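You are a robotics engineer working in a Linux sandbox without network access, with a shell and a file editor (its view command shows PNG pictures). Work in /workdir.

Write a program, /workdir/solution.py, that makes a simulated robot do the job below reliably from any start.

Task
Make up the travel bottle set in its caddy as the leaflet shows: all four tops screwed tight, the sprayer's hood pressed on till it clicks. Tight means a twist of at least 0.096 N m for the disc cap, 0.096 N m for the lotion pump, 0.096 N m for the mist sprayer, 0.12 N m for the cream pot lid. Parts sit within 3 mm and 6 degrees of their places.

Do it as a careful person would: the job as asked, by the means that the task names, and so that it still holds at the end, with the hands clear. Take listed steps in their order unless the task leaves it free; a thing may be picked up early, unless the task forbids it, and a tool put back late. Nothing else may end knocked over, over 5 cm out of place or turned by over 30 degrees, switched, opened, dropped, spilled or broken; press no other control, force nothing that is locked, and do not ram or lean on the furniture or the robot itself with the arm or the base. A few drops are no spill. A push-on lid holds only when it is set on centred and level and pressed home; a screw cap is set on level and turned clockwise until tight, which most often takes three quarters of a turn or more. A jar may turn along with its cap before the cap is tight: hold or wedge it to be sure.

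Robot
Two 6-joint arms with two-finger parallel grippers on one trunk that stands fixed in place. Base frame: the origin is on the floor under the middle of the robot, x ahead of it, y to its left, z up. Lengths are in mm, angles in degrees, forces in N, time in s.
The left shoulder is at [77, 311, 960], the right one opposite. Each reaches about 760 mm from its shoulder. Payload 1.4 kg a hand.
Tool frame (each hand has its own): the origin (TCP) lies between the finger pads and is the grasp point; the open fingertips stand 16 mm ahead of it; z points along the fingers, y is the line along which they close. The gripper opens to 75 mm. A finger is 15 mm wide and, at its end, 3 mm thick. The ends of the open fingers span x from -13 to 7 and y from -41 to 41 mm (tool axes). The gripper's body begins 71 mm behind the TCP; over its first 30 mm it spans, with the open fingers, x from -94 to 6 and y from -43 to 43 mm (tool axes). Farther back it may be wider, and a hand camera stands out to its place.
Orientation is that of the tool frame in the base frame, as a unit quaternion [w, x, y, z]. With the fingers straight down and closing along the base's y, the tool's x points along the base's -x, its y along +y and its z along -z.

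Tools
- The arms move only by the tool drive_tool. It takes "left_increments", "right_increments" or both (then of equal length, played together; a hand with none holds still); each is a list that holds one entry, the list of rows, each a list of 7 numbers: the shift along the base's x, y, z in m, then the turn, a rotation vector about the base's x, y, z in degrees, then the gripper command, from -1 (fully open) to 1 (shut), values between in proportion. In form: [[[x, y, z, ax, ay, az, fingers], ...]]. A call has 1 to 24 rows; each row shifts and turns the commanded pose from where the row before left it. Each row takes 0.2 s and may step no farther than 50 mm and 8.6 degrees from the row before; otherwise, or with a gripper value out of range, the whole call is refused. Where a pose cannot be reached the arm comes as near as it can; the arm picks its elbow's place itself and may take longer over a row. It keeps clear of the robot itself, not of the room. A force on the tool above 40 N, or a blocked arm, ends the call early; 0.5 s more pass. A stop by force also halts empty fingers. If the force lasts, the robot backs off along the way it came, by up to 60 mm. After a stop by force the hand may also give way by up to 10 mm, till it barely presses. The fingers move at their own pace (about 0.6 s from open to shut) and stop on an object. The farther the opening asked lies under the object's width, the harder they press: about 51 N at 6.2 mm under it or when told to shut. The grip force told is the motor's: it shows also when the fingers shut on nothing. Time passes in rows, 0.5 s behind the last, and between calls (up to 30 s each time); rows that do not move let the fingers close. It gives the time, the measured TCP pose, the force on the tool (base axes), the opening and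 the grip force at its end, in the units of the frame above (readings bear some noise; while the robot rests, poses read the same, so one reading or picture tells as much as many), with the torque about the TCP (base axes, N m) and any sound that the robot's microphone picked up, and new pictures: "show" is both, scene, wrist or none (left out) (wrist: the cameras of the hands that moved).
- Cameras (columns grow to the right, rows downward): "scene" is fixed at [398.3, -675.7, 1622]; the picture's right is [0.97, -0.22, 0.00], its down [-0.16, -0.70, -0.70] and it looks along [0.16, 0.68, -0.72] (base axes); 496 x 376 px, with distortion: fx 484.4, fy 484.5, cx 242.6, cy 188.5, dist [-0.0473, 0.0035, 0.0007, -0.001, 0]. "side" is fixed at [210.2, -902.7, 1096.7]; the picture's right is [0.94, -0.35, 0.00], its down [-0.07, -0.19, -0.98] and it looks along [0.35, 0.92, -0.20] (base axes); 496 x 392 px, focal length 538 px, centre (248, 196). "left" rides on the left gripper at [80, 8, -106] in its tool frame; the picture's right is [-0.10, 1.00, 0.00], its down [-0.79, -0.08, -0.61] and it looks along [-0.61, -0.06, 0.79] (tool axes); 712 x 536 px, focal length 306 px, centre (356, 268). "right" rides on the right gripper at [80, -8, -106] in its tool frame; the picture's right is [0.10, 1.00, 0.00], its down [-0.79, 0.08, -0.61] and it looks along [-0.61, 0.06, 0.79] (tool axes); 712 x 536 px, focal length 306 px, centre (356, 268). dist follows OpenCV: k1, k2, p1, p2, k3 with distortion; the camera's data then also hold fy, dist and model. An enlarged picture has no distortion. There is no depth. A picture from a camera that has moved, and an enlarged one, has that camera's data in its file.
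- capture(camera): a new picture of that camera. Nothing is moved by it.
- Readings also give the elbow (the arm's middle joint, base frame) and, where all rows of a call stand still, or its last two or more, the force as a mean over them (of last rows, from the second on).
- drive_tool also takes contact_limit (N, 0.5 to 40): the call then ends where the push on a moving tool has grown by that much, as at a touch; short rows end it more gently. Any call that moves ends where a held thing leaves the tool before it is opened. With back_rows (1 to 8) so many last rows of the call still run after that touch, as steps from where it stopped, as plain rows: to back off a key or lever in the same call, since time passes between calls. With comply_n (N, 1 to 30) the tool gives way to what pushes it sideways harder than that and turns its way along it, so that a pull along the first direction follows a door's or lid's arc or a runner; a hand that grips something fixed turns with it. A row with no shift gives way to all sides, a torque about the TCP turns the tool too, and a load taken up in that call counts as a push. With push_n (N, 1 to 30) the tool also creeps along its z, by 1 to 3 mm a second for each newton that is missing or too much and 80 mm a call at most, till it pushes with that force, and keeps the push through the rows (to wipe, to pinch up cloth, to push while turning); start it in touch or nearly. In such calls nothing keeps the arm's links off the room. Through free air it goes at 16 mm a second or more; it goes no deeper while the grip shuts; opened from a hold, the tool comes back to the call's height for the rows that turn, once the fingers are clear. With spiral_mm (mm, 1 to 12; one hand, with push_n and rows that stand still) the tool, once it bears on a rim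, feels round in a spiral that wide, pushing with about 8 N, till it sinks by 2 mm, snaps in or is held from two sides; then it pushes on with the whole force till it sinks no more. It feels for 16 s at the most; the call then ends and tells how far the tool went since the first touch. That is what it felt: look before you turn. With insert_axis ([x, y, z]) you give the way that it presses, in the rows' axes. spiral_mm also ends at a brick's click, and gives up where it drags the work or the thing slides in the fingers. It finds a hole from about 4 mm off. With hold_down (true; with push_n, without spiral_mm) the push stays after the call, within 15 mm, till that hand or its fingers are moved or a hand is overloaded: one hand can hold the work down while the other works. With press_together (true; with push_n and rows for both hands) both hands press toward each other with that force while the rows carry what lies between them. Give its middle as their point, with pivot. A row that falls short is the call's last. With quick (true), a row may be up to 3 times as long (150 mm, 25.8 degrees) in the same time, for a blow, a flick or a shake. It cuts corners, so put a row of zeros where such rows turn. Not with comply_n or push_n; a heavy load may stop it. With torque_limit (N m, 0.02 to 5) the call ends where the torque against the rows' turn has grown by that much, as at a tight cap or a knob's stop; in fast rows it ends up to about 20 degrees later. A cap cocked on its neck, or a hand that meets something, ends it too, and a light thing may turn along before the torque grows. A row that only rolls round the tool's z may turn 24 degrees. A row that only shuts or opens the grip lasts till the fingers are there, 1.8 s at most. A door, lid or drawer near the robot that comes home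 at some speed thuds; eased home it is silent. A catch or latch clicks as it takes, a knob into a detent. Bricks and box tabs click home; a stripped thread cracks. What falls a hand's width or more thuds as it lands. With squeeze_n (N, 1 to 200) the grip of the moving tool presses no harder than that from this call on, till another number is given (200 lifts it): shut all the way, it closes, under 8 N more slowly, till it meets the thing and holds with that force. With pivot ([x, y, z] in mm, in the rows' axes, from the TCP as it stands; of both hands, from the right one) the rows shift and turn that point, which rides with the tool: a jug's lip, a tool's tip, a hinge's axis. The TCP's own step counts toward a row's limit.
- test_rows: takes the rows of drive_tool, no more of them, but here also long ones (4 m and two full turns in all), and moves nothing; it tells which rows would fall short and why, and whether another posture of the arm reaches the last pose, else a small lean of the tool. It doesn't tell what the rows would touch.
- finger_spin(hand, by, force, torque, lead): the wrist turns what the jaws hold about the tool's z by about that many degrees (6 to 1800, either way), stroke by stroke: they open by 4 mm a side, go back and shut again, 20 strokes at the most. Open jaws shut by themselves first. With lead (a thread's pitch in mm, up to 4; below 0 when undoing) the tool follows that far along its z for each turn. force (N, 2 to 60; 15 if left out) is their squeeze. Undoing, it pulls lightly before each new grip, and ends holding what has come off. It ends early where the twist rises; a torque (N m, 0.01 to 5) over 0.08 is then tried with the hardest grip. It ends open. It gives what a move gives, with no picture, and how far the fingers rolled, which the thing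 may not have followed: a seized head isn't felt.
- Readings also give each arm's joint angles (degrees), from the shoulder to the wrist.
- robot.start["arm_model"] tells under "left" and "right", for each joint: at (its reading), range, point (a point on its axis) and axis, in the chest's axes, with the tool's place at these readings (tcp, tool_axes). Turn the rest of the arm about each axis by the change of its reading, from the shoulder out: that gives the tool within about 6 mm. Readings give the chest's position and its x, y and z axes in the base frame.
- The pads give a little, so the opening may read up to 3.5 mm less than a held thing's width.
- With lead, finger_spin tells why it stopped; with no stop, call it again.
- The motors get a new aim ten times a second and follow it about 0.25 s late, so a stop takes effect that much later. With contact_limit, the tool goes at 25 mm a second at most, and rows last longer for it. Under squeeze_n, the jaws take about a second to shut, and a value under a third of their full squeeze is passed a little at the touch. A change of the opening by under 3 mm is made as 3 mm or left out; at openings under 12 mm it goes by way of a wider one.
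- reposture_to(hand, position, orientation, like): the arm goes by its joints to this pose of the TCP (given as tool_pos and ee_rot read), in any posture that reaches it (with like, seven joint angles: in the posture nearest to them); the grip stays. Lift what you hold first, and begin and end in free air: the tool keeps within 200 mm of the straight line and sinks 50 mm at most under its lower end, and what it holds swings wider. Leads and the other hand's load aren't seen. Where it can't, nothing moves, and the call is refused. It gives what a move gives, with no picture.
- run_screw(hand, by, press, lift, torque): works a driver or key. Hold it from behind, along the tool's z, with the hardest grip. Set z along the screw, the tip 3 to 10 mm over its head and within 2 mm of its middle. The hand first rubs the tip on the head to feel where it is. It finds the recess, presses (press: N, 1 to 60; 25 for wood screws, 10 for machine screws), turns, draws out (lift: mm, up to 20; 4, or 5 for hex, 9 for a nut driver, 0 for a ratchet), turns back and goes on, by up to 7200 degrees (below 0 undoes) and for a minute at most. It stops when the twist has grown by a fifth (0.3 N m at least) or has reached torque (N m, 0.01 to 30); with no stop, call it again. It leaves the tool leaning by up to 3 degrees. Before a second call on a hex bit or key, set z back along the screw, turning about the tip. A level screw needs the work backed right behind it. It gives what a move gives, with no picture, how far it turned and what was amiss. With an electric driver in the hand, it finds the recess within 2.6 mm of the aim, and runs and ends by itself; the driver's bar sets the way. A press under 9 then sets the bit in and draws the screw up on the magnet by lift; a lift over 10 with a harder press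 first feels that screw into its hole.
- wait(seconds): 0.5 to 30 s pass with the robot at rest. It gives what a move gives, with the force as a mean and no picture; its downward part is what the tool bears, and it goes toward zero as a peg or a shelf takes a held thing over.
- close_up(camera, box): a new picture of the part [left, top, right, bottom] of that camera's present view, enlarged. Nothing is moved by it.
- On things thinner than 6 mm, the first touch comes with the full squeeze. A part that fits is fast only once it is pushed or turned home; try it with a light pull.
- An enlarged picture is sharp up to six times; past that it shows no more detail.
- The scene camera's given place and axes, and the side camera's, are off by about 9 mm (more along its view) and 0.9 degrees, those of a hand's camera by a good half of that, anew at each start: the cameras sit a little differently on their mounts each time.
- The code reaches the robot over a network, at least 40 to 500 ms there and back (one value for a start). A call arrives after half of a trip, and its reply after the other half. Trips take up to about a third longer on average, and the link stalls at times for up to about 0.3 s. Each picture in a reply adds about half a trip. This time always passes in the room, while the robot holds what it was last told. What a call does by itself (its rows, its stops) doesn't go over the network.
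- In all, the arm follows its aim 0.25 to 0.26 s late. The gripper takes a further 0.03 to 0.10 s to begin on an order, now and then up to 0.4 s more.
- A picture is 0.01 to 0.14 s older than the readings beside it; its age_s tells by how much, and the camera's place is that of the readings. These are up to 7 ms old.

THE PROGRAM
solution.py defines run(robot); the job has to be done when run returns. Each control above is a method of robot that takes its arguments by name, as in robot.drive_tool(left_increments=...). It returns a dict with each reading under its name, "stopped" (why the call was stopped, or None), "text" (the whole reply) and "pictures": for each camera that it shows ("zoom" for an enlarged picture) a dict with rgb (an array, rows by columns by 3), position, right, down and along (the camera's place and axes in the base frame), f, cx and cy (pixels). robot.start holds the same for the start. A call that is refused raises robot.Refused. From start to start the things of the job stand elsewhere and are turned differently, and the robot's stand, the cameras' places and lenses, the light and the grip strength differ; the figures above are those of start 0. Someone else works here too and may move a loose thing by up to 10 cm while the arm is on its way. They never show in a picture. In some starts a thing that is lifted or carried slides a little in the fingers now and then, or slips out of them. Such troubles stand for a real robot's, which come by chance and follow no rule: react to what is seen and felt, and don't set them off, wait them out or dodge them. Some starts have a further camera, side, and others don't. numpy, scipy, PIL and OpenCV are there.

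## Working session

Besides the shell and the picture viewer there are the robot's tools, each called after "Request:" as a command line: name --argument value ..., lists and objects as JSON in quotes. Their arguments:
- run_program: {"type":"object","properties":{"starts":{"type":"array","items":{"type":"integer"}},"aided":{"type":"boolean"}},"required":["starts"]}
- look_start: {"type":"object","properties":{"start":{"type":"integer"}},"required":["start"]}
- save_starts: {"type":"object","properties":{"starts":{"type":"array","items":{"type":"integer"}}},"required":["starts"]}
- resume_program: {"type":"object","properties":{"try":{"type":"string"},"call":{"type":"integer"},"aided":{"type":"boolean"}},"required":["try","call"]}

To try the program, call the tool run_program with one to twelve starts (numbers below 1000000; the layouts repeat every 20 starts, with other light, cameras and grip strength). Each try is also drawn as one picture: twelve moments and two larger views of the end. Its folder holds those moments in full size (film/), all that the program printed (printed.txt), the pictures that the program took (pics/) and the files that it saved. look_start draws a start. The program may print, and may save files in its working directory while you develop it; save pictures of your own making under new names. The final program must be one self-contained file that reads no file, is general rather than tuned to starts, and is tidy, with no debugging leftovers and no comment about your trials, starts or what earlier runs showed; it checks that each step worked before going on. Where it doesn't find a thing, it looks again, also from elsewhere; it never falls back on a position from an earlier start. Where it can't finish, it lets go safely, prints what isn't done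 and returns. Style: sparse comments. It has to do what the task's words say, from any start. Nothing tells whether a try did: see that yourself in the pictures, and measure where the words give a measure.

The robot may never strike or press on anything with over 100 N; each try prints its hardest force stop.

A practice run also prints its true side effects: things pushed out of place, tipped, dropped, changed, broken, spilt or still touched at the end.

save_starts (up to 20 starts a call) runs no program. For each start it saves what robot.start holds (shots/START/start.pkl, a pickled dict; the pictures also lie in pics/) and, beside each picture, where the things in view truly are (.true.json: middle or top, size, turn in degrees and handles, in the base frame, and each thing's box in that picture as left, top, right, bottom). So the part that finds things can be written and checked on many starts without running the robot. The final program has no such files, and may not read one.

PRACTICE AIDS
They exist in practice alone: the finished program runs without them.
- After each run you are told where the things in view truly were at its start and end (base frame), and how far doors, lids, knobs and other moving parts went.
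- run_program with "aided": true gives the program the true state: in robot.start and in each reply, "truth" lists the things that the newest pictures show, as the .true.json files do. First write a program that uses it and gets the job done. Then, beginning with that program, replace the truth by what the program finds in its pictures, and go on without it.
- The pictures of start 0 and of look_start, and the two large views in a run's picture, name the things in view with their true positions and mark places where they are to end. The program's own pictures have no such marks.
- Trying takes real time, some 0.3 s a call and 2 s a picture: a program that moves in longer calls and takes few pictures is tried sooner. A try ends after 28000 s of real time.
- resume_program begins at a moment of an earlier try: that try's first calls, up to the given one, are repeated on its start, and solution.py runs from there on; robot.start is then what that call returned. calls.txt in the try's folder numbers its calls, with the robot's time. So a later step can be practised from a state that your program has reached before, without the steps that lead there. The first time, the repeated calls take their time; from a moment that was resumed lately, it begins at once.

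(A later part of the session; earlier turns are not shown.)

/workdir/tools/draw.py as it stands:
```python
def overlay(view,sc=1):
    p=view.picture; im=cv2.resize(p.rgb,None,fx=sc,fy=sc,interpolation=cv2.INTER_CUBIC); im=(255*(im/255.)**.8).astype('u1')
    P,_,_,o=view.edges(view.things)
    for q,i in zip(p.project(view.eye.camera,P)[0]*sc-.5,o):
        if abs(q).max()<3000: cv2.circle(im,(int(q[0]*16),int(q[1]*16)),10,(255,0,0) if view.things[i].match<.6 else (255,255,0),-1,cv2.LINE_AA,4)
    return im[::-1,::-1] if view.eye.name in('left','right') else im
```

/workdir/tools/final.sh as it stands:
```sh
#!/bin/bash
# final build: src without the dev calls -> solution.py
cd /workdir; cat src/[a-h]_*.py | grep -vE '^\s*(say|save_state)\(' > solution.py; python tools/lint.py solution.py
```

```bash
cd /workdir && cp -r src /tmp/src_v13 && tools/final.sh; awk 'length>120' solution.py | wc -l; python -m py_compile solution.py && echo ok; wc solution.py; grep -nE "open\(|pickle|truth|import " solution.py; sed -n 1,420p solution.py
```

```text
unused local review total
2083 lines 99412 bytes
0
ok
 2082 12305 99412 solution.py
7:from functools import cache
8:from itertools import product, takewhile
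9:from operator import itemgetter
10:from typing import NamedTuple
12:import cv2
13:import numpy as np
14:from scipy.linalg import block_diag
15:from scipy.spatial import ConvexHull
16:from scipy.spatial.transform import Rotation
1626:            self.open(arm, thing)
1635:    def open(arm, thing):
1774:        self.open(arm, thing)
1878:            self.open(arm, thing)
1926:        self.open(arm, top)
1998:            self.open(arm, hood)
"""Makes up the travel bottle set: bottles and pot into the caddy, then the tops and the hood.

The hand cameras are fitted to the edges of the board and of the things on it. That places the
things, shows how a held thing sits in the fingers, and teaches each arm where it truly is.
Lengths are in mm and angles in degrees; poses are 4 x 4 matrices in the base frame.
"""
from functools import cache
from itertools import product, takewhile
from operator import itemgetter
from typing import NamedTuple

import cv2
import numpy as np
from scipy.linalg import block_diag
from scipy.spatial import ConvexHull
from scipy.spatial.transform import Rotation

UP = np.array([0.0, 0.0, 1.0])
first = itemgetter(0)


class Trouble(Exception):
    """A step that has not worked."""


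# ---------------------------------------------------------------- poses

def rot(vector):
    return Rotation.from_rotvec(np.array(vector, float), degrees=True).as_matrix()


def rotvec(R):
    return Rotation.from_matrix(R).as_rotvec(degrees=True)


def pose(place=(0, 0, 0), R=None):
    T = np.eye(4)
    T[:3, 3] = place
    if R is not None:
        T[:3, :3] = R
    return T


def upright(place, yaw=0.0):
    return pose(place, rot(UP * yaw))


def inv(T):
    return pose(-T[:3, :3].T @ T[:3, 3], T[:3, :3].T)


def apply(T, points):
    return np.asarray(points, float) @ T[:3, :3].T + T[:3, 3]


def nudged(T, d):
    """T shifted by d[:3] and turned about its own origin by d[3:]."""
    return pose(T[:3, 3] + d[:3], rot(d[3:]) @ T[:3, :3])


def gap(A, B):
    """The nudge that takes B to A."""
    return np.r_[A[:3, 3] - B[:3, 3], rotvec(A[:3, :3] @ B[:3, :3].T)]


def shifted(T, shift):
    return pose(T[:3, 3] + shift, T[:3, :3])


def turn_about(point, vector):
    R = rot(vector)
    return pose(point - R @ point, R)


def between(A, B, step=20.0, turn=5.0):
    """Even steps from A to B, without A."""
    d = gap(B, A)
    n = int(np.ceil(max(norm(d[:3]) / step, norm(d[3:]) / turn, 0.5)))
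    return [nudged(A, d * (k + 1) / n) for k in range(n)]


def yaw_of(T):
    return np.degrees(np.arctan2(T[1, 0] - T[0, 1], T[0, 0] + T[1, 1]))


def lean_of(T):
    return np.degrees(np.arccos(np.clip(T[2, 2], -1, 1)))


def heading_of(T):
    """Where a hand points, by the line along which it closes."""
    return np.degrees(np.arctan2(-T[0, 1], T[1, 1]))


def wrap(angle, period=360.0):
    return (angle + period / 2) % period - period / 2


def unit(v):
    return v / np.maximum(np.linalg.norm(v, axis=-1, keepdims=True), 1e-9)


def norm(v):
    return float(np.linalg.norm(v))


def grid(*axes):
    return np.stack(np.meshgrid(*axes, indexing='ij'), -1).reshape(-1, len(axes)).astype(float)


# ---------------------------------------------------------------- shapes

class Solid:
    """A convex lump with the name of its colour."""

    def __init__(self, corners, colour):
        self.corners = np.array(corners, float)
        hull = ConvexHull(self.corners)
        self.planes = hull.equations[np.unique(hull.equations.round(3), axis=0, return_index=True)[1]]
        self.faces, self.normals = self.corners[hull.simplices], hull.equations[:, :3]
        self.middle = self.corners.mean(0)
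        self.radius = np.linalg.norm(self.corners - self.middle, axis=1).max()
        self.colour = colour

    def distance(self, points):
        return (points @ self.planes[:, :3].T + self.planes[:, 3]).max(-1)

    def skin(self, spacing):
        """Points spread over the surface, and their normals."""
        a, b, c = self.faces.transpose(1, 0, 2)
        areas = np.cumsum(np.linalg.norm(np.cross(b - a, c - a), axis=1) / 2)
        k = np.arange(max(6, int(areas[-1] / spacing ** 2))) + 0.5
        face = np.searchsorted(areas, k / len(k) * areas[-1])
        s, t = np.sqrt(k * 0.7548777 % 1)[:, None], (k * 0.5698403 % 1)[:, None]
        return a[face] * (1 - s) + b[face] * s * (1 - t) + c[face] * s * t, self.normals[face]


class Shape:
    """Solids, and points on the edges that a camera can see of them.

    An edge point is: place, tangent, radius of its rounding (signed, for the side), the
    direction in which it faces, the least cosine with that direction, and a weight.
    """

    def __init__(self, step=2.5):
        self.step, self.solids, self.edges = step, [], np.zeros((0, 12))

    def points(self, P, T, radius=0.0, facing=(0, 0, 0), cosine=-1.0, weight=1.0):
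        rows = np.zeros((len(P), 12))
        rows[:, :3], rows[:, 3:6], rows[:, 6] = P, unit(np.asarray(T, float)), radius
        rows[:, 7:10], rows[:, 10], rows[:, 11] = facing, cosine, weight
        self.edges = np.vstack([self.edges, rows])

    def line(self, a, b, step=None, **options):
        a, b = np.array(a, float), np.array(b, float)
        n = max(2, int(norm(b - a) / (step or self.step)))
        self.points(a + np.outer((np.arange(n) + 0.5) / n, b - a), b - a, **options)

    def loop(self, corners, **options):
        for a, b in zip(corners, np.roll(corners, -1, axis=0)):
            self.line(a, b, **options)

    def circle(self, r, z):
        a = np.linspace(0, 2 * np.pi, max(16, int(4 * np.pi * r / self.step)), endpoint=False)
        out = np.c_[np.cos(a), np.sin(a), 0 * a]
        return r * out + z * UP, np.cross(UP, out), out

    def ring(self, r, z, **options):
        self.points(*self.circle(r, z)[:2], **options)

    def drum(self, r, z0, z1, colour, rounding=0.0, outline=True):
        """An upright cylinder; its upper rim may be rounded."""
        a = np.linspace(0, 2 * np.pi, 16, endpoint=False)
        levels = (r, z0), (r, z1 - rounding), (r - rounding, z1)
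        self.solids.append(Solid([(q * np.cos(t), q * np.sin(t), z) for t in a for q, z in levels], colour))
        for side in (1, -1) if outline else ():
            self.line((0, 0, z0 + 0.5), (0, 0, z1 - max(rounding, 0.5)), step=self.step / 2, radius=side * r)
            if rounding:
                P, tangents, out = self.circle(r - rounding, z1 - rounding)
                self.points(P, tangents, side * rounding, unit(out + UP), 0.7)

    def crease(self, r, z):
        """The near edge of a flat top."""
        P, tangents, out = self.circle(r, z)
        self.points(P, tangents, 0, unit(out + 0.3 * UP), 0.3, 0.5)

    def block(self, low, high, colour, rounding=0.0, outline=True):
        low, high = np.array(low, float), np.array(high, float)
        middle, half, axes = (low + high) / 2, (high - low) / 2 - rounding, np.eye(3)
        signs = grid((-1, 1), (-1, 1), (-1, 1))
        self.solids.append(Solid([middle + s * (half + rounding * e) for s in signs for e in axes], colour))
        for k in range(3) if outline else ():
            for i, j in grid((-1, 1), (-1, 1)):
                out = i * axes[k - 1] + j * axes[k - 2]
                a, b = middle + (out - axes[k]) * half, middle + (out + axes[k]) * half
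                if rounding:
                    for side in (rounding, -rounding):
                        self.line(a, b, radius=side, facing=unit(out), cosine=0.7)
                else:
                    self.line(a, b)

    def label(self, middle, facing, half_width, half_height, colour):
        middle, facing = np.array(middle, float), np.array(facing, float)
        side = np.cross(UP, facing) * half_width
        corners = np.array([middle + i * side + j * half_height * UP for i, j in ((-1, -1), (1, -1), (1, 1), (-1, 1))])
        self.loop(corners, facing=facing, cosine=0.25)
        self.solids.append(Solid(np.vstack([corners, corners - 0.1 * facing]), colour))

    def finish(self, spacing):
        """Spreads coloured spots over the outside."""
        skins = [s.skin(spacing) for s in self.solids]
        P, N = (np.vstack([skin[k] for skin in skins]) for k in (0, 1))
        colours = np.repeat([list(COLOURS).index(s.colour) for s in self.solids], [len(skin[0]) for skin in skins])
        outside = np.all([s.distance(P + 0.05 * N) > 0 for s in self.solids], axis=0)
        outside &= np.all([s.distance(P + 0.15 * N) > 0 for s in self.solids], axis=0)
        self.spots, self.normals, self.colours = P[outside], N[outside], colours[outside]
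        self.corners = np.vstack([s.corners for s in self.solids])
        self.middle = (self.corners.min(0) + self.corners.max(0)) / 2
        return self

    def lowered(self, T, ground=0.0):
        return shifted(T, (ground - apply(T, self.corners)[:, 2].min()) * UP)

    def tipped(self, turn):
        """The pose over a point of the ground when it is tipped about its middle."""
        return self.lowered(turn_about(self.middle * UP, turn))


def hidden(eye, points, placed_solids, shrink=0.45):
    """Which of the points lie behind one of the solids, given as (pose, solid)."""
    out = np.zeros(len(points), bool)
    rays = points - eye
    length2 = (rays ** 2).sum(1)
    for T, solid in placed_solids:
        to_middle = apply(T, solid.middle) - eye
        t = np.clip(rays @ to_middle / length2, 0, 1)
        miss2 = ((rays * t[:, None] - to_middle) ** 2).sum(1)
        near = np.flatnonzero((miss2 < (solid.radius - min(shrink, 0)) ** 2) & ~out)
        if len(near):
            normals = solid.planes[:, :3] @ T[:3, :3].T
            outside = normals @ (eye - T[:3, 3]) + solid.planes[:, 3] + shrink
            rate = rays[near] @ normals.T
            cross = -outside / np.where(np.abs(rate) < 1e-9, 1e-9, rate)
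            enter = np.where(rate < 0, cross, 0).max(1)
            out[near] = np.maximum(enter, 0) < np.where(rate >= 0, cross, 1).min(1).clip(None, 1)
    return out


# ---------------------------------------------------------------- the things; each stands on its origin

# Against the board: log red/green, log blue/green, log brightness; spread of hue and of brightness.
COLOURS = {
    'grey': (0.0, 0.0, -0.05, 0.035, 0.18), 'table': (0.21, -0.35, 0.3, 0.05, 0.25),
    'wood': (0.32, -0.47, -0.3, 0.06, 0.4), 'green': (-0.42, -0.47, -0.2, 0.07, 0.4),
    'orange': (0.5, -0.76, -0.1, 0.07, 0.4), 'blue': (-0.45, 0.31, -0.15, 0.06, 0.4),
    'pink': (0.42, 0.09, 0.0, 0.06, 0.4), 'sky': (-0.2, 0.14, 0.1, 0.04, 0.35),
    'white': (0.05, -0.1, 0.42, 0.04, 0.3), 'black': (0.0, -0.02, -1.15, 0.06, 0.3),
    'finger': (0.07, -0.13, -0.9, 0.07, 0.3),
}
WHITE = np.array([-0.04, -0.01, 4.5])  # the board's usual tones
BOARD = (150.0, 260.0, 8.0)
BLOCK_HEIGHT = 65.4
CADDY_FLOOR = 6.0
POCKETS = {'green': (96.0, 22.9, 33.8), 'orange': (32.0, 22.9, 33.8), 'blue': (-32.0, 22.9, 33.8),
           'pot': (-98.0, 26.9, 25.8)}
TUBE, TUBED = 60.0, ('pump', 'sprayer')
HOLLOW = {'disc': 0.55, 'hood': 0.23, 'lid': 0.1}  # the shade from which on a cap's end is its open one


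def square(x, y, half, z):
    return [(x + i * half, y + j * half, z) for i, j in ((-1, -1), (1, -1), (1, 1), (-1, 1))]


def board_shape():
    s = Shape(6.0)
    s.block((-BOARD[0], -BOARD[1], -BOARD[2]), (BOARD[0], BOARD[1], 0), 'grey', 3.85)
    return s.finish(25)


def block_shape():
    s = Shape(3.5)
    s.block((-19.9, -67.4, 0), (19.9, 67.4, BLOCK_HEIGHT), 'wood')
    return s.finish(10)


def caddy_shape():
    s = Shape(3.0)
    s.block((-40, -135, 0), (40, 135, CADDY_FLOOR), 'wood', 1.5)
    for name, (y, half, top) in POCKETS.items():
        s.loop(square(0, y, half, top))
        s.loop(square(0, y, half - 3.2, top), weight=0.5)
        for low, high in zip(square(0, y, half, CADDY_FLOOR), square(0, y, half, top)):
            s.line(low, high)
        outer, inner = square(0, y, half, CADDY_FLOOR), square(0, y, half - 4, CADDY_FLOOR)
        for k in range(4):
            foot = np.array([outer[k - 1], outer[k], inner[k - 1], inner[k]])
            s.solids.append(Solid(np.vstack([foot, foot + (top - CADDY_FLOOR) * UP]), 'wood'))
        if name != 'pot':
            s.label((-half - 0.12, y, 19.2), (-1, 0, 0), 20, 6, name)
    return s.finish(9)


def flask_shape(colour, half, shoulder, neck, lip, bore, top, label):
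    s = Shape()
    s.block((-half, -half, 0), (half, half, shoulder), colour, 4.3)
    s.drum(neck, shoulder + 1, top - 2, colour)
    s.drum(lip, shoulder, top, colour, outline=False)
    s.ring(lip, top, weight=0.5)
    s.ring(bore, top)
    for facing in np.array([(1, 0, 0), (-1, 0, 0), (0, 1, 0), (0, -1, 0)]):
        s.label(facing * (half + 0.12) + UP * label[0], facing, *label[1:], 'white')
    return s.finish(6)


def bottle_shape(colour):
    return flask_shape(colour, 17.1, 74.5, 8.9, 8.2, 6.4, 88.8, (51.8, 12.6, 9.2))


def pot_shape():
    return flask_shape('pink', 21.05, 39.9, 17.2, 16.5, 15.0, 50.9, (28.7, 15.1, 7.6))


def cup_shape(colour, r, top, rounding):
    s = Shape()
    s.drum(r, 0, top, colour, rounding)
    s.ring(r, 0)
    return s


def lid_shape():
    s = cup_shape('white', 21.15, 16.4, 1.2)
    s.crease(20.1, 16.4)
    return s.finish(5)


def hood_shape():
    s = cup_shape('sky', 13.0, 23.5, 0)
    s.drum(13.0, 23.5, 25.4, 'sky', 1.6, outline=False)
    s.ring(11.5, 25.3, facing=UP, cosine=0.2)  # seen flatly, the glossy top looks like what is behind it
    s.crease(11.5, 25.3)
    return s.finish(3.5)


def disc_shape():
    s = cup_shape('black', 12.8, 15, 0)
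    s.drum(12.3, 15, 24, 'black', 2.5)
    s.drum(9.5, 24, 24.4, 'green', outline=False)
    s.crease(9.5, 24.4)
    return s.finish(3.5)


def collar_shape():
    s = cup_shape('white', 13.05, 16.6, 1.4)
    for side in (1.6, -1.6):
        s.line((0, 0, -TUBE + 3), (0, 0, -1), radius=side)
        s.points(*s.circle(0, 1.2 - TUBE)[:2], 0.75 * side, -UP, 0.6, 2)
    return s


def pump_shape():
    s = collar_shape()
    s.drum(3.9, 16.6, 27.8, 'white')
    s.drum(8.47, 27.8, 36.2, 'orange', 1.4)
    s.ring(8.47, 27.8)
    s.block((-20, -3, 30), (-7, 3, 36), 'orange', 1.2)
    return s.finish(3.0)


def sprayer_shape():
    s = collar_shape()
    s.drum(9.5, 16.6, 24.3, 'white', 2.0)
    s.drum(5.87, 24.3, 36.2, 'blue', 1.2)
    s.ring(5.87, 24.3)
    return s.finish(3.0)


# ---------------------------------------------------------------- the hand, in the tool's frame

@cache
def hand_solids(opening):
    """Fingers and body, as far as the hand's own camera sees them."""
    tip = [(x, y, 15.5) for x in (6.5, -7) for y in (-0.3, 2.2)]
    knee = [(x, y, -11) for x in (6.5, -31) for y in (0, 6.5)]
    root = [(x, y, z) for x, z in ((6.5, -54), (6.5, -63), (-72, -54), (-90, -63)) for y in (2.5, 25)]
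    fingers = [Solid((np.array(part) + (0, opening / 2, 0)) * (1, side, 1), 'finger')
               for side in (1, -1) for part in (tip + knee, knee + root)]
    return fingers + [Solid(grid((-94, 7), (-47, 47), (-60, -100)), 'finger')]


@cache
def hand_points(opening, camera):
    """Points all over the hand, for keeping it clear of things."""
    fingers, body = hand_solids(opening)[:4], hand_solids(opening)[4]
    wrist = Solid(grid((-85, -5), (-40, 40), (-100, -200)), 'finger')
    eye = Solid(camera + grid((-12, 16), (-13, 13), (-16, 12)), 'finger')
    ends = camera + grid((-8, 8), (-10, 10), (-25, -8)), grid((-5,), (-10, 10), (-150, -115))
    stalk = Solid(np.vstack(ends), 'finger')
    spacings = zip(fingers + [body, wrist, eye, stalk], (4, 8, 4, 8, 12, 25, 8, 15))
    return np.vstack([part for solid, spacing in spacings for part in (solid.skin(spacing)[0], solid.corners)])


def finger_shape(opening):
    s = Shape(2.0)
    lines = [((6, 2, 14), (6, 6.15, -9.4), 2), ((6.4, 7.4, -14.5), (6.4, 20.57, -46), 2),
             ((6, 0.3, 15.3), (6, 1.5, 15.3), 0.15), ((-10.05, -0.59, 13), (-49.1, 1.63, -30.75), 4)]
    for side in (1, -1):
        for a, b, step in lines if opening > 30 else lines[:3]:
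            s.line(*(np.array([a, b]) + (0, opening * 0.5085, 0)) * (1, side, 1), step=step)
    return s


# ---------------------------------------------------------------- pictures

class Picture:
    """A pinhole picture. Its camera's pose is kept apart, since that is what gets fitted."""

    def __init__(self, data):
        self.rgb, self.f, self.centre = data['rgb'], data['f'], np.array([data['cx'], data['cy']])
        if data.get('dist') is not None and np.any(data['dist']):
            K = np.array([[data['f'], 0, data['cx']], [0, data.get('fy', data['f']), data['cy']], [0, 0, 1]])
```

Request:
run_program --starts '[310,311,312,313,314,315,316,317,318,319]'

```text
start 310: the program ran to its end; ended at 1647 s after 1046 calls; force stops 0; side effects: none; picture: runs/038_start310/film.png
truly, at the start (base frame, mm): green refill bottle middle [500.0, 235.0, 792.0], turned -90.0 degrees; orange refill bottle middle [500.0, 160.0, 792.0], turned -90.0 degrees; blue refill bottle middle [500.0, 85.0, 792.0], turned -90.0 degrees; pink cream pot middle [500.0, 5.0, 773.0], turned -90.0 degrees; disc cap middle [490.0, -75.0, 760.0], turned -90.0 degrees; lotion pump middle [656.0, -110.0, 803.0], turned -90.0 degrees; mist sprayer middle [660.0, -185.0, 802.0], turned -90.0 degrees; sprayer hood middle [555.0, -185.0, 761.0], turned 180.0 degrees; cream pot lid middle [480.0, -160.0, 756.0], turned -90.0 degrees; grey work board middle [575.0, 25.0, 777.0], turned -90.0 degrees; bottle caddy middle [655.0, 110.0, 765.0], turned -90.0 degrees
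truly, at the end (base frame, mm): green refill bottle middle [658.0, 209.0, 798.0], turned -91.0 degrees; orange refill bottle middle [657.0, 144.0, 798.0], turned -94.0 degrees; blue refill bottle middle [655.0, 80.0, 798.0], turned -92.0 degrees; pink cream pot middle [654.0, 14.0, 779.0], turned -93.0 degrees; disc cap middle [658.0, 209.0, 843.0], turned -56.0 degrees; lotion pump middle [653.0, 144.0, 820.0], turned -94.0 degrees; mist sprayer middle [655.0, 80.0, 819.0], turned -60.0 degrees; sprayer hood middle [655.0, 80.0, 861.0], turned -121.0 degrees; cream pot lid middle [654.0, 14.0, 803.0], turned -91.0 degrees; hair towel middle [576.0, 576.0, 763.0], its own corners [[556.0, 567.0, 745.0], [682.0, 479.0, 748.0], [667.0, 660.0, 745.0], [465.0, 712.0, 745.0]], 33% lying open; bottle caddy middle [656.0, 112.0, 765.0], turned -91.0 degrees
The set is made up.

start 311: the program ran to its end; ended at 1818 s after 1075 calls; force stops 0; side effects: none; picture: runs/038_start311/film.png
truly, at the start (base frame, mm): green refill bottle middle [500.0, 235.0, 792.0], turned -90.0 degrees; orange refill bottle middle [500.0, 160.0, 792.0], turned -90.0 degrees; blue refill bottle middle [500.0, 85.0, 792.0], turned -90.0 degrees; pink cream pot middle [500.0, 5.0, 773.0], turned -90.0 degrees; disc cap middle [490.0, -75.0, 760.0], turned -90.0 degrees; lotion pump middle [656.0, -110.0, 803.0], turned -90.0 degrees; mist sprayer middle [660.0, -185.0, 802.0], turned -90.0 degrees; sprayer hood middle [555.0, -185.0, 761.0], turned 180.0 degrees; cream pot lid middle [480.0, -160.0, 756.0], turned -90.0 degrees; hair towel middle [576.0, 576.0, 763.0], its own corners [[556.0, 567.0, 745.0], [682.0, 479.0, 748.0], [667.0, 660.0, 745.0],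 [465.0, 712.0, 745.0]], 33% lying open
truly, at the end (base frame, mm): green refill bottle middle [658.0, 208.0, 798.0], turned -92.0 degrees; orange refill bottle middle [656.0, 144.0, 798.0], turned -92.0 degrees; blue refill bottle middle [654.0, 80.0, 798.0], turned -92.0 degrees; pink cream pot middle [651.0, 14.0, 779.0], turned -94.0 degrees; disc cap middle [658.0, 208.0, 843.0], turned -56.0 degrees; lotion pump middle [652.0, 144.0, 820.0], turned -92.0 degrees; mist sprayer middle [654.0, 80.0, 819.0], turned -33.0 degrees; sprayer hood middle [654.0, 80.0, 861.0], turned 177.0 degrees; cream pot lid middle [651.0, 14.0, 803.0], turned -65.0 degrees; hair towel middle [576.0, 576.0, 763.0], its own corners [[556.0, 567.0, 745.0], [682.0, 479.0, 748.0], [667.0, 660.0, 745.0], [465.0, 712.0, 745.0]], 33% lying open; bottle caddy middle [654.0, 112.0, 765.0], turned -92.0 degrees
The set is made up.

start 312: the program ran to its end; ended at 1617 s after 1011 calls; force stops 0; side effects: none; picture: runs/038_start312/film.png
truly, at the start (base frame, mm): green refill bottle middle [500.0, 235.0, 792.0], turned -90.0 degrees; orange refill bottle middle [500.0, 160.0, 792.0], turned -90.0 degrees; blue refill bottle middle [500.0, 85.0, 792.0], turned -90.0 degrees; pink cream pot middle [500.0, 5.0, 773.0], turned -90.0 degrees; disc cap middle [490.0, -75.0, 760.0], turned -90.0 degrees; lotion pump middle [656.0, -110.0, 803.0], turned -90.0 degrees; mist sprayer middle [660.0, -185.0, 802.0], turned -90.0 degrees; sprayer hood middle [555.0, -185.0, 761.0], turned 180.0 degrees; cream pot lid middle [480.0, -160.0, 756.0], turned -90.0 degrees; hair towel middle [576.0, 576.0, 763.0], its own corners [[556.0, 567.0, 745.0], [682.0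, 479.0, 748.0], [667.0, 660.0, 745.0], [465.0, 712.0, 745.0]], 33% lying open
truly, at the end (base frame, mm): green refill bottle middle [659.0, 206.0, 798.0], turned -91.0 degrees; orange refill bottle middle [657.0, 142.0, 798.0], turned -94.0 degrees; blue refill bottle middle [654.0, 78.0, 798.0], turned -92.0 degrees; pink cream pot middle [652.0, 12.0, 779.0], turned -94.0 degrees; disc cap middle [659.0, 206.0, 843.0], turned -53.0 degrees; lotion pump middle [653.0, 142.0, 820.0], turned -93.0 degrees; mist sprayer middle [654.0, 78.0, 819.0], turned -43.0 degrees; sprayer hood middle [654.0, 78.0, 861.0], turned -122.0 degrees; cream pot lid middle [652.0, 12.0, 803.0], turned -90.0 degrees; hair towel middle [576.0, 576.0, 763.0], its own corners [[556.0, 567.0, 745.0], [682.0, 479.0, 748.0], [667.0, 660.0, 745.0], [465.0, 712.0, 745.0]], 33% lying open; bottle caddy middle [655.0, 110.0, 765.0], turned -92.0 degrees
The set is made up.

start 313: the program ran to its end; ended at 1631 s after 1006 calls; force stops 0; side effects: none; picture: runs/038_start313/film.png
truly, at the start (base frame, mm): green refill bottle middle [500.0, 235.0, 792.0], turned -90.0 degrees; orange refill bottle middle [500.0, 160.0, 792.0], turned -90.0 degrees; blue refill bottle middle [500.0, 85.0, 792.0], turned -90.0 degrees; pink cream pot middle [500.0, 5.0, 773.0], turned -90.0 degrees; disc cap middle [490.0, -75.0, 760.0], turned -90.0 degrees; lotion pump middle [656.0, -110.0, 803.0], turned -90.0 degrees; mist sprayer middle [660.0, -185.0, 802.0], turned -90.0 degrees; sprayer hood middle [555.0, -185.0, 761.0], turned 180.0 degrees; cream pot lid middle [480.0, -160.0, 756.0], turned -90.0 degrees; grey work board middle [575.0, 25.0, 777.0], turned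 -90.0 degrees; bottle caddy middle [655.0, 110.0, 765.0], turned -90.0 degrees
truly, at the end (base frame, mm): green refill bottle middle [655.0, 211.0, 798.0], turned -94.0 degrees; orange refill bottle middle [650.0, 147.0, 798.0], turned -96.0 degrees; blue refill bottle middle [645.0, 84.0, 798.0], turned -94.0 degrees; pink cream pot middle [640.0, 18.0, 779.0], turned -97.0 degrees; disc cap middle [655.0, 211.0, 843.0], turned -48.0 degrees; lotion pump middle [647.0, 148.0, 820.0], turned -93.0 degrees; mist sprayer middle [645.0, 84.0, 819.0], turned -40.0 degrees; sprayer hood middle [645.0, 84.0, 861.0], turned -126.0 degrees; cream pot lid middle [640.0, 18.0, 803.0], turned -80.0 degrees; hair towel middle [576.0, 576.0, 763.0], its own corners [[556.0, 567.0, 745.0], [682.0, 479.0, 748.0], [667.0, 660.0, 745.0], [465.0, 712.0, 745.0]], 33% lying open; bottle caddy middle [648.0, 116.0, 765.0], turned -95.0 degrees
The set is made up.

start 314: the program ran to its end; ended at 1677 s after 1024 calls; force stops 0; side effects: none; picture: runs/038_start314/film.png
truly, at the start (base frame, mm): green refill bottle middle [500.0, 235.0, 792.0], turned -90.0 degrees; orange refill bottle middle [500.0, 160.0, 792.0], turned -90.0 degrees; blue refill bottle middle [500.0, 85.0, 792.0], turned -90.0 degrees; pink cream pot middle [500.0, 5.0, 773.0], turned -90.0 degrees; disc cap middle [490.0, -75.0, 760.0], turned -90.0 degrees; lotion pump middle [656.0, -110.0, 803.0], turned -90.0 degrees; mist sprayer middle [660.0, -185.0, 802.0], turned -90.0 degrees; sprayer hood middle [555.0, -185.0, 761.0], turned 180.0 degrees; cream pot lid middle [480.0, -160.0, 756.0], turned -90.0 degrees; hair towel middle [576.0, 576.0, 763.0], its own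 corners [[556.0, 567.0, 745.0], [682.0, 479.0, 748.0], [667.0, 660.0, 745.0], [465.0, 712.0, 745.0]], 33% lying open
truly, at the end (base frame, mm): green refill bottle middle [655.0, 210.0, 798.0], turned -91.0 degrees; orange refill bottle middle [654.0, 146.0, 798.0], turned -93.0 degrees; blue refill bottle middle [654.0, 82.0, 798.0], turned -91.0 degrees; pink cream pot middle [652.0, 16.0, 779.0], turned -93.0 degrees; disc cap middle [655.0, 210.0, 843.0], turned -49.0 degrees; lotion pump middle [651.0, 146.0, 820.0], turned -92.0 degrees; mist sprayer middle [654.0, 82.0, 819.0], turned -31.0 degrees; sprayer hood middle [654.0, 82.0, 861.0], turned -126.0 degrees; cream pot lid middle [652.0, 16.0, 803.0], turned -96.0 degrees; hair towel middle [576.0, 576.0, 763.0], its own corners [[556.0, 567.0, 745.0], [682.0, 479.0, 748.0], [667.0, 660.0, 745.0], [465.0, 712.0, 745.0]], 33% lying open; bottle caddy middle [654.0, 114.0, 765.0], turned -91.0 degrees
The set is made up.

start 315: the program ran to its end; ended at 1689 s after 1052 calls; force stops 0; side effects: none; picture: runs/038_start315/film.png
truly, at the start (base frame, mm): green refill bottle middle [500.0, 235.0, 792.0], turned -90.0 degrees; orange refill bottle middle [500.0, 160.0, 792.0], turned -90.0 degrees; blue refill bottle middle [500.0, 85.0, 792.0], turned -90.0 degrees; pink cream pot middle [500.0, 5.0, 773.0], turned -90.0 degrees; disc cap middle [490.0, -75.0, 760.0], turned -90.0 degrees; lotion pump middle [656.0, -110.0, 803.0], turned -90.0 degrees; mist sprayer middle [660.0, -185.0, 802.0], turned -90.0 degrees; sprayer hood middle [555.0, -185.0, 761.0], turned 180.0 degrees; cream pot lid middle [480.0, -160.0, 756.0], turned -90.0 degrees; grey work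 board middle [575.0, 25.0, 777.0], turned -90.0 degrees
truly, at the end (base frame, mm): green refill bottle middle [658.0, 208.0, 798.0], turned -93.0 degrees; orange refill bottle middle [657.0, 144.0, 798.0], turned -92.0 degrees; blue refill bottle middle [655.0, 79.0, 798.0], turned -92.0 degrees; pink cream pot middle [653.0, 14.0, 779.0], turned -93.0 degrees; disc cap middle [658.0, 208.0, 843.0], turned -61.0 degrees; lotion pump middle [653.0, 144.0, 820.0], turned -90.0 degrees; mist sprayer middle [655.0, 79.0, 819.0], turned -35.0 degrees; sprayer hood middle [655.0, 79.0, 861.0], turned -179.0 degrees; cream pot lid middle [653.0, 14.0, 803.0], turned -60.0 degrees; hair towel middle [576.0, 576.0, 763.0], its own corners [[556.0, 567.0, 745.0], [682.0, 479.0, 748.0], [667.0, 660.0, 745.0], [465.0, 712.0, 745.0]], 33% lying open; bottle caddy middle [656.0, 112.0, 765.0], turned -92.0 degrees
The set is made up.

start 316: the program ran to its end; ended at 1780 s after 1086 calls; force stops 0; side effects: none; picture: runs/038_start316/film.png
truly, at the start (base frame, mm): green refill bottle middle [500.0, 235.0, 792.0], turned -90.0 degrees; orange refill bottle middle [500.0, 160.0, 792.0], turned -90.0 degrees; blue refill bottle middle [500.0, 85.0, 792.0], turned -90.0 degrees; pink cream pot middle [500.0, 5.0, 773.0], turned -90.0 degrees; disc cap middle [490.0, -75.0, 760.0], turned -90.0 degrees; lotion pump middle [656.0, -110.0, 803.0], turned -90.0 degrees; mist sprayer middle [660.0, -185.0, 802.0], turned -90.0 degrees; sprayer hood middle [555.0, -185.0, 761.0], turned 180.0 degrees; cream pot lid middle [480.0, -160.0, 756.0], turned -90.0 degrees; grey work board middle [575.0, 25.0, 777.0], turned -90.0 degrees; bottle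 caddy middle [655.0, 110.0, 765.0], turned -90.0 degrees
truly, at the end (base frame, mm): green refill bottle middle [660.0, 208.0, 798.0], turned -91.0 degrees; orange refill bottle middle [659.0, 144.0, 798.0], turned -91.0 degrees; blue refill bottle middle [659.0, 79.0, 798.0], turned -91.0 degrees; pink cream pot middle [657.0, 13.0, 779.0], turned -93.0 degrees; disc cap middle [660.0, 208.0, 843.0], turned -60.0 degrees; lotion pump middle [655.0, 144.0, 820.0], turned -90.0 degrees; mist sprayer middle [659.0, 79.0, 819.0], turned -44.0 degrees; sprayer hood middle [659.0, 79.0, 861.0], turned 165.0 degrees; cream pot lid middle [657.0, 13.0, 803.0], turned -60.0 degrees; hair towel middle [576.0, 576.0, 763.0], its own corners [[556.0, 567.0, 745.0], [682.0, 479.0, 748.0], [667.0, 660.0, 745.0], [465.0, 712.0, 745.0]], 33% lying open
The set is made up.

start 317: the program ran to its end; ended at 1862 s after 1069 calls; force stops 0; side effects: none; picture: runs/038_start317/film.png
truly, at the start (base frame, mm): green refill bottle middle [500.0, 235.0, 792.0], turned -90.0 degrees; orange refill bottle middle [500.0, 160.0, 792.0], turned -90.0 degrees; blue refill bottle middle [500.0, 85.0, 792.0], turned -90.0 degrees; pink cream pot middle [500.0, 5.0, 773.0], turned -90.0 degrees; disc cap middle [490.0, -75.0, 760.0], turned -90.0 degrees; lotion pump middle [656.0, -110.0, 803.0], turned -90.0 degrees; mist sprayer middle [660.0, -185.0, 802.0], turned -90.0 degrees; sprayer hood middle [555.0, -185.0, 761.0], turned 180.0 degrees; cream pot lid middle [480.0, -160.0, 756.0], turned -90.0 degrees; grey work board middle [575.0, 25.0, 777.0], turned -90.0 degrees; bottle caddy middle [655.0, 110.0, 765.0], turned -90.0 degrees
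truly, at the end (base frame, mm): green refill bottle middle [658.0, 208.0, 798.0], turned -92.0 degrees; orange refill bottle middle [655.0, 144.0, 798.0], turned -94.0 degrees; blue refill bottle middle [654.0, 79.0, 798.0], turned -92.0 degrees; pink cream pot middle [651.0, 14.0, 779.0], turned -94.0 degrees; disc cap middle [658.0, 208.0, 843.0], turned -57.0 degrees; lotion pump middle [652.0, 144.0, 820.0], turned -93.0 degrees; mist sprayer middle [654.0, 79.0, 819.0], turned -32.0 degrees; sprayer hood middle [654.0, 79.0, 861.0], turned -174.0 degrees; cream pot lid middle [651.0, 14.0, 803.0], turned -57.0 degrees; hair towel middle [576.0, 576.0, 763.0], its own corners [[556.0, 567.0, 745.0], [682.0, 479.0, 748.0], [667.0, 660.0, 745.0], [465.0, 712.0, 745.0]], 33% lying open; bottle caddy middle [654.0, 112.0, 765.0], turned -92.0 degrees
The set is made up.

start 318: the program ran to its end; ended at 2031 s after 1141 calls; force stops 0; side effects: none; picture: runs/038_start318/film.png
truly, at the start (base frame, mm): green refill bottle middle [500.0, 235.0, 792.0], turned -90.0 degrees; orange refill bottle middle [500.0, 160.0, 792.0], turned -90.0 degrees; blue refill bottle middle [500.0, 85.0, 792.0], turned -90.0 degrees; pink cream pot middle [500.0, 5.0, 773.0], turned -90.0 degrees; disc cap middle [490.0, -75.0, 760.0], turned -90.0 degrees; lotion pump middle [656.0, -110.0, 803.0], turned -90.0 degrees; mist sprayer middle [660.0, -185.0, 802.0], turned -90.0 degrees; sprayer hood middle [555.0, -185.0, 761.0], turned 180.0 degrees; cream pot lid middle [480.0, -160.0, 756.0], turned -90.0 degrees; grey work board middle [575.0, 25.0, 777.0], turned -90.0 degrees; bottle caddy middle [655.0, 110.0, 765.0], turned -90.0 degrees
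truly, at the end (base frame, mm): green refill bottle middle [660.0, 209.0, 798.0], turned -91.0 degrees; orange refill bottle middle [659.0, 146.0, 798.0], turned -93.0 degrees; blue refill bottle middle [658.0, 81.0, 798.0], turned -91.0 degrees; pink cream pot middle [656.0, 16.0, 779.0], turned -93.0 degrees; disc cap middle [660.0, 209.0, 843.0], turned -56.0 degrees; lotion pump middle [655.0, 146.0, 820.0], turned -91.0 degrees; mist sprayer middle [658.0, 81.0, 819.0], turned -59.0 degrees; sprayer hood middle [658.0, 81.0, 861.0], turned -178.0 degrees; cream pot lid middle [656.0, 16.0, 803.0], turned -92.0 degrees; hair towel middle [576.0, 576.0, 763.0], its own corners [[556.0, 567.0, 745.0], [682.0, 479.0, 748.0], [667.0, 660.0, 745.0], [465.0, 712.0, 745.0]], 33% lying open
The set is made up.

start 319: the program ran to its end; ended at 1761 s after 1113 calls; force stops 0; side effects: none; picture: runs/038_start319/film.png
truly, at the start (base frame, mm): green refill bottle middle [500.0, 235.0, 792.0], turned -90.0 degrees; orange refill bottle middle [500.0, 160.0, 792.0], turned -90.0 degrees; blue refill bottle middle [500.0, 85.0, 792.0], turned -90.0 degrees; pink cream pot middle [500.0, 5.0, 773.0], turned -90.0 degrees; disc cap middle [490.0, -75.0, 760.0], turned -90.0 degrees; lotion pump middle [656.0, -110.0, 803.0], turned -90.0 degrees; mist sprayer middle [660.0, -185.0, 802.0], turned -90.0 degrees; sprayer hood middle [555.0, -185.0, 761.0], turned 180.0 degrees; cream pot lid middle [480.0, -160.0, 756.0], turned -90.0 degrees; grey work board middle [575.0, 25.0, 777.0], turned -90.0 degrees; bottle caddy middle [655.0, 110.0, 765.0], turned -90.0 degrees
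truly, at the end (base frame, mm): green refill bottle middle [659.0, 207.0, 798.0], turned -92.0 degrees; orange refill bottle middle [656.0, 143.0, 798.0], turned -94.0 degrees; blue refill bottle middle [653.0, 79.0, 798.0], turned -93.0 degrees; pink cream pot middle [650.0, 13.0, 779.0], turned -95.0 degrees; disc cap middle [659.0, 207.0, 843.0], turned -58.0 degrees; lotion pump middle [653.0, 143.0, 820.0], turned -93.0 degrees; mist sprayer middle [653.0, 79.0, 819.0], turned -48.0 degrees; sprayer hood middle [653.0, 79.0, 861.0], turned -177.0 degrees; cream pot lid middle [650.0, 13.0, 803.0], turned -48.0 degrees; hair towel middle [576.0, 576.0, 763.0], its own corners [[556.0, 567.0, 745.0], [682.0, 479.0, 748.0], [667.0, 660.0, 745.0], [465.0, 712.0, 745.0]], 33% lying open
The set is made up.
```

```bash
cd /workdir && cp solution.py /tmp/sol_v13.py && ls runs/038_start313 && cat runs/038_start313/printed.txt | tail -20; ls runs/038_start313/film | head -20
```

```text
calls.txt
film
film.png
pics
printed.txt
solution.py
The set is made up.
00_0s.png
01_60s.png
02_126s.png
03_177s.png
04_271s.png
05_378s.png
06_580s.png
07_795s.png
08_982s.png
09_1149s.png
10_1416s.png
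11_1631s.png
```

View /workdir/runs/038_start313/film.png

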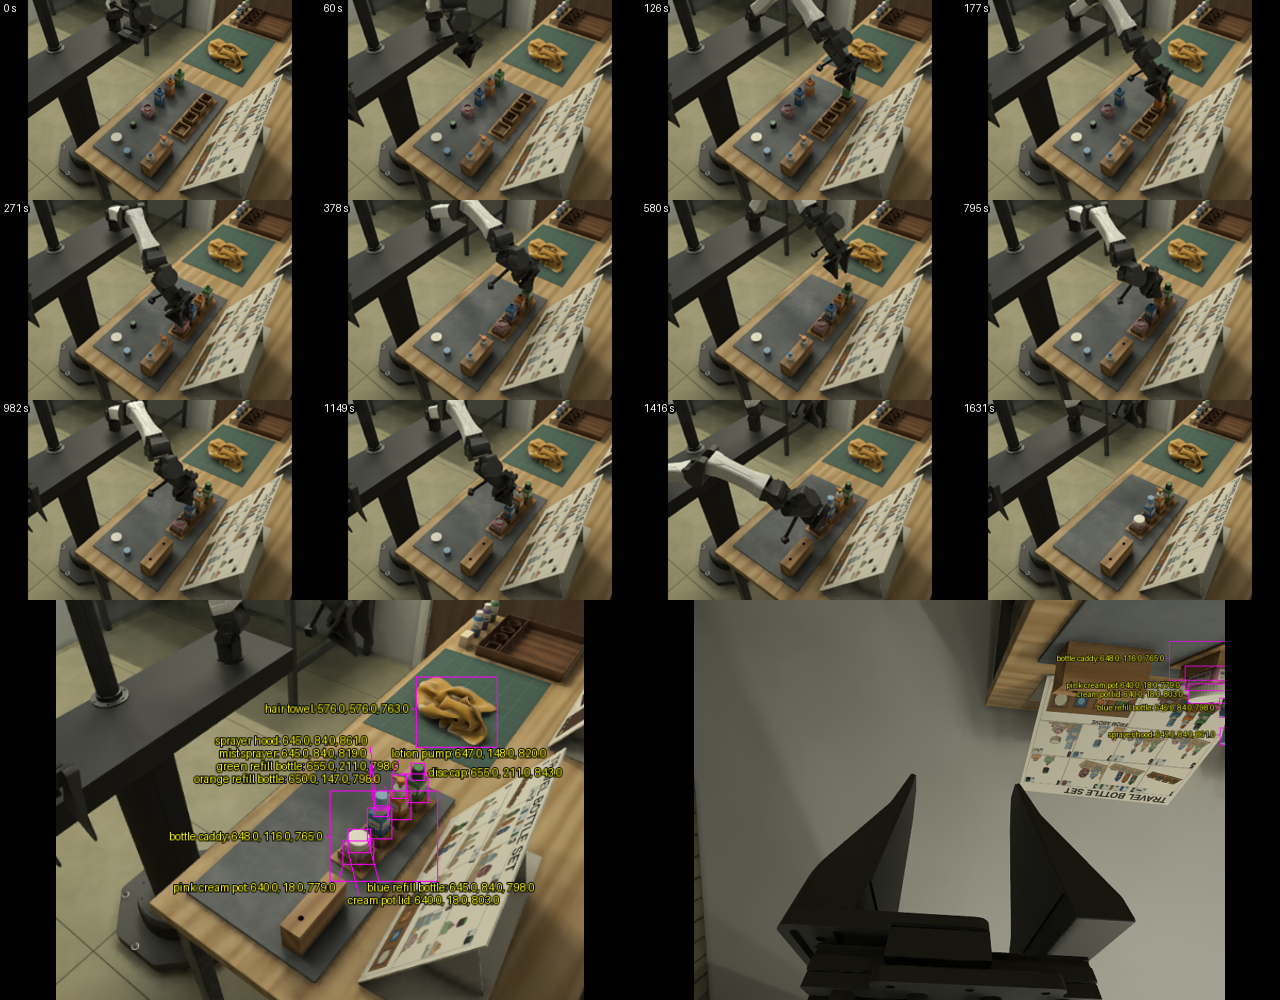

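```bash
cd /workdir && sed -n 1,5p runs/038_start313/calls.txt | cut -c1-400; echo ...; sed -n 300,304p runs/038_start313/calls.txt | cut -c1-400; grep -c . runs/038_start313/calls.txt; grep -iE "snap|thud|crack|click|heard" runs/038_start3*/calls.txt | cut -c1-220 | head -30; ls runs/038_start313/pics | wc -l
```

```text
1 3.7 s drive_tool
2 4.9 s drive_tool
3 5.0 s capture
4 7.3 s drive_tool
5 7.4 s capture
...
300 500.1 s drive_tool
301 501.3 s drive_tool
302 502.7 s drive_tool
303 508.4 s drive_tool
304 509.2 s drive_tool
1006
278
```

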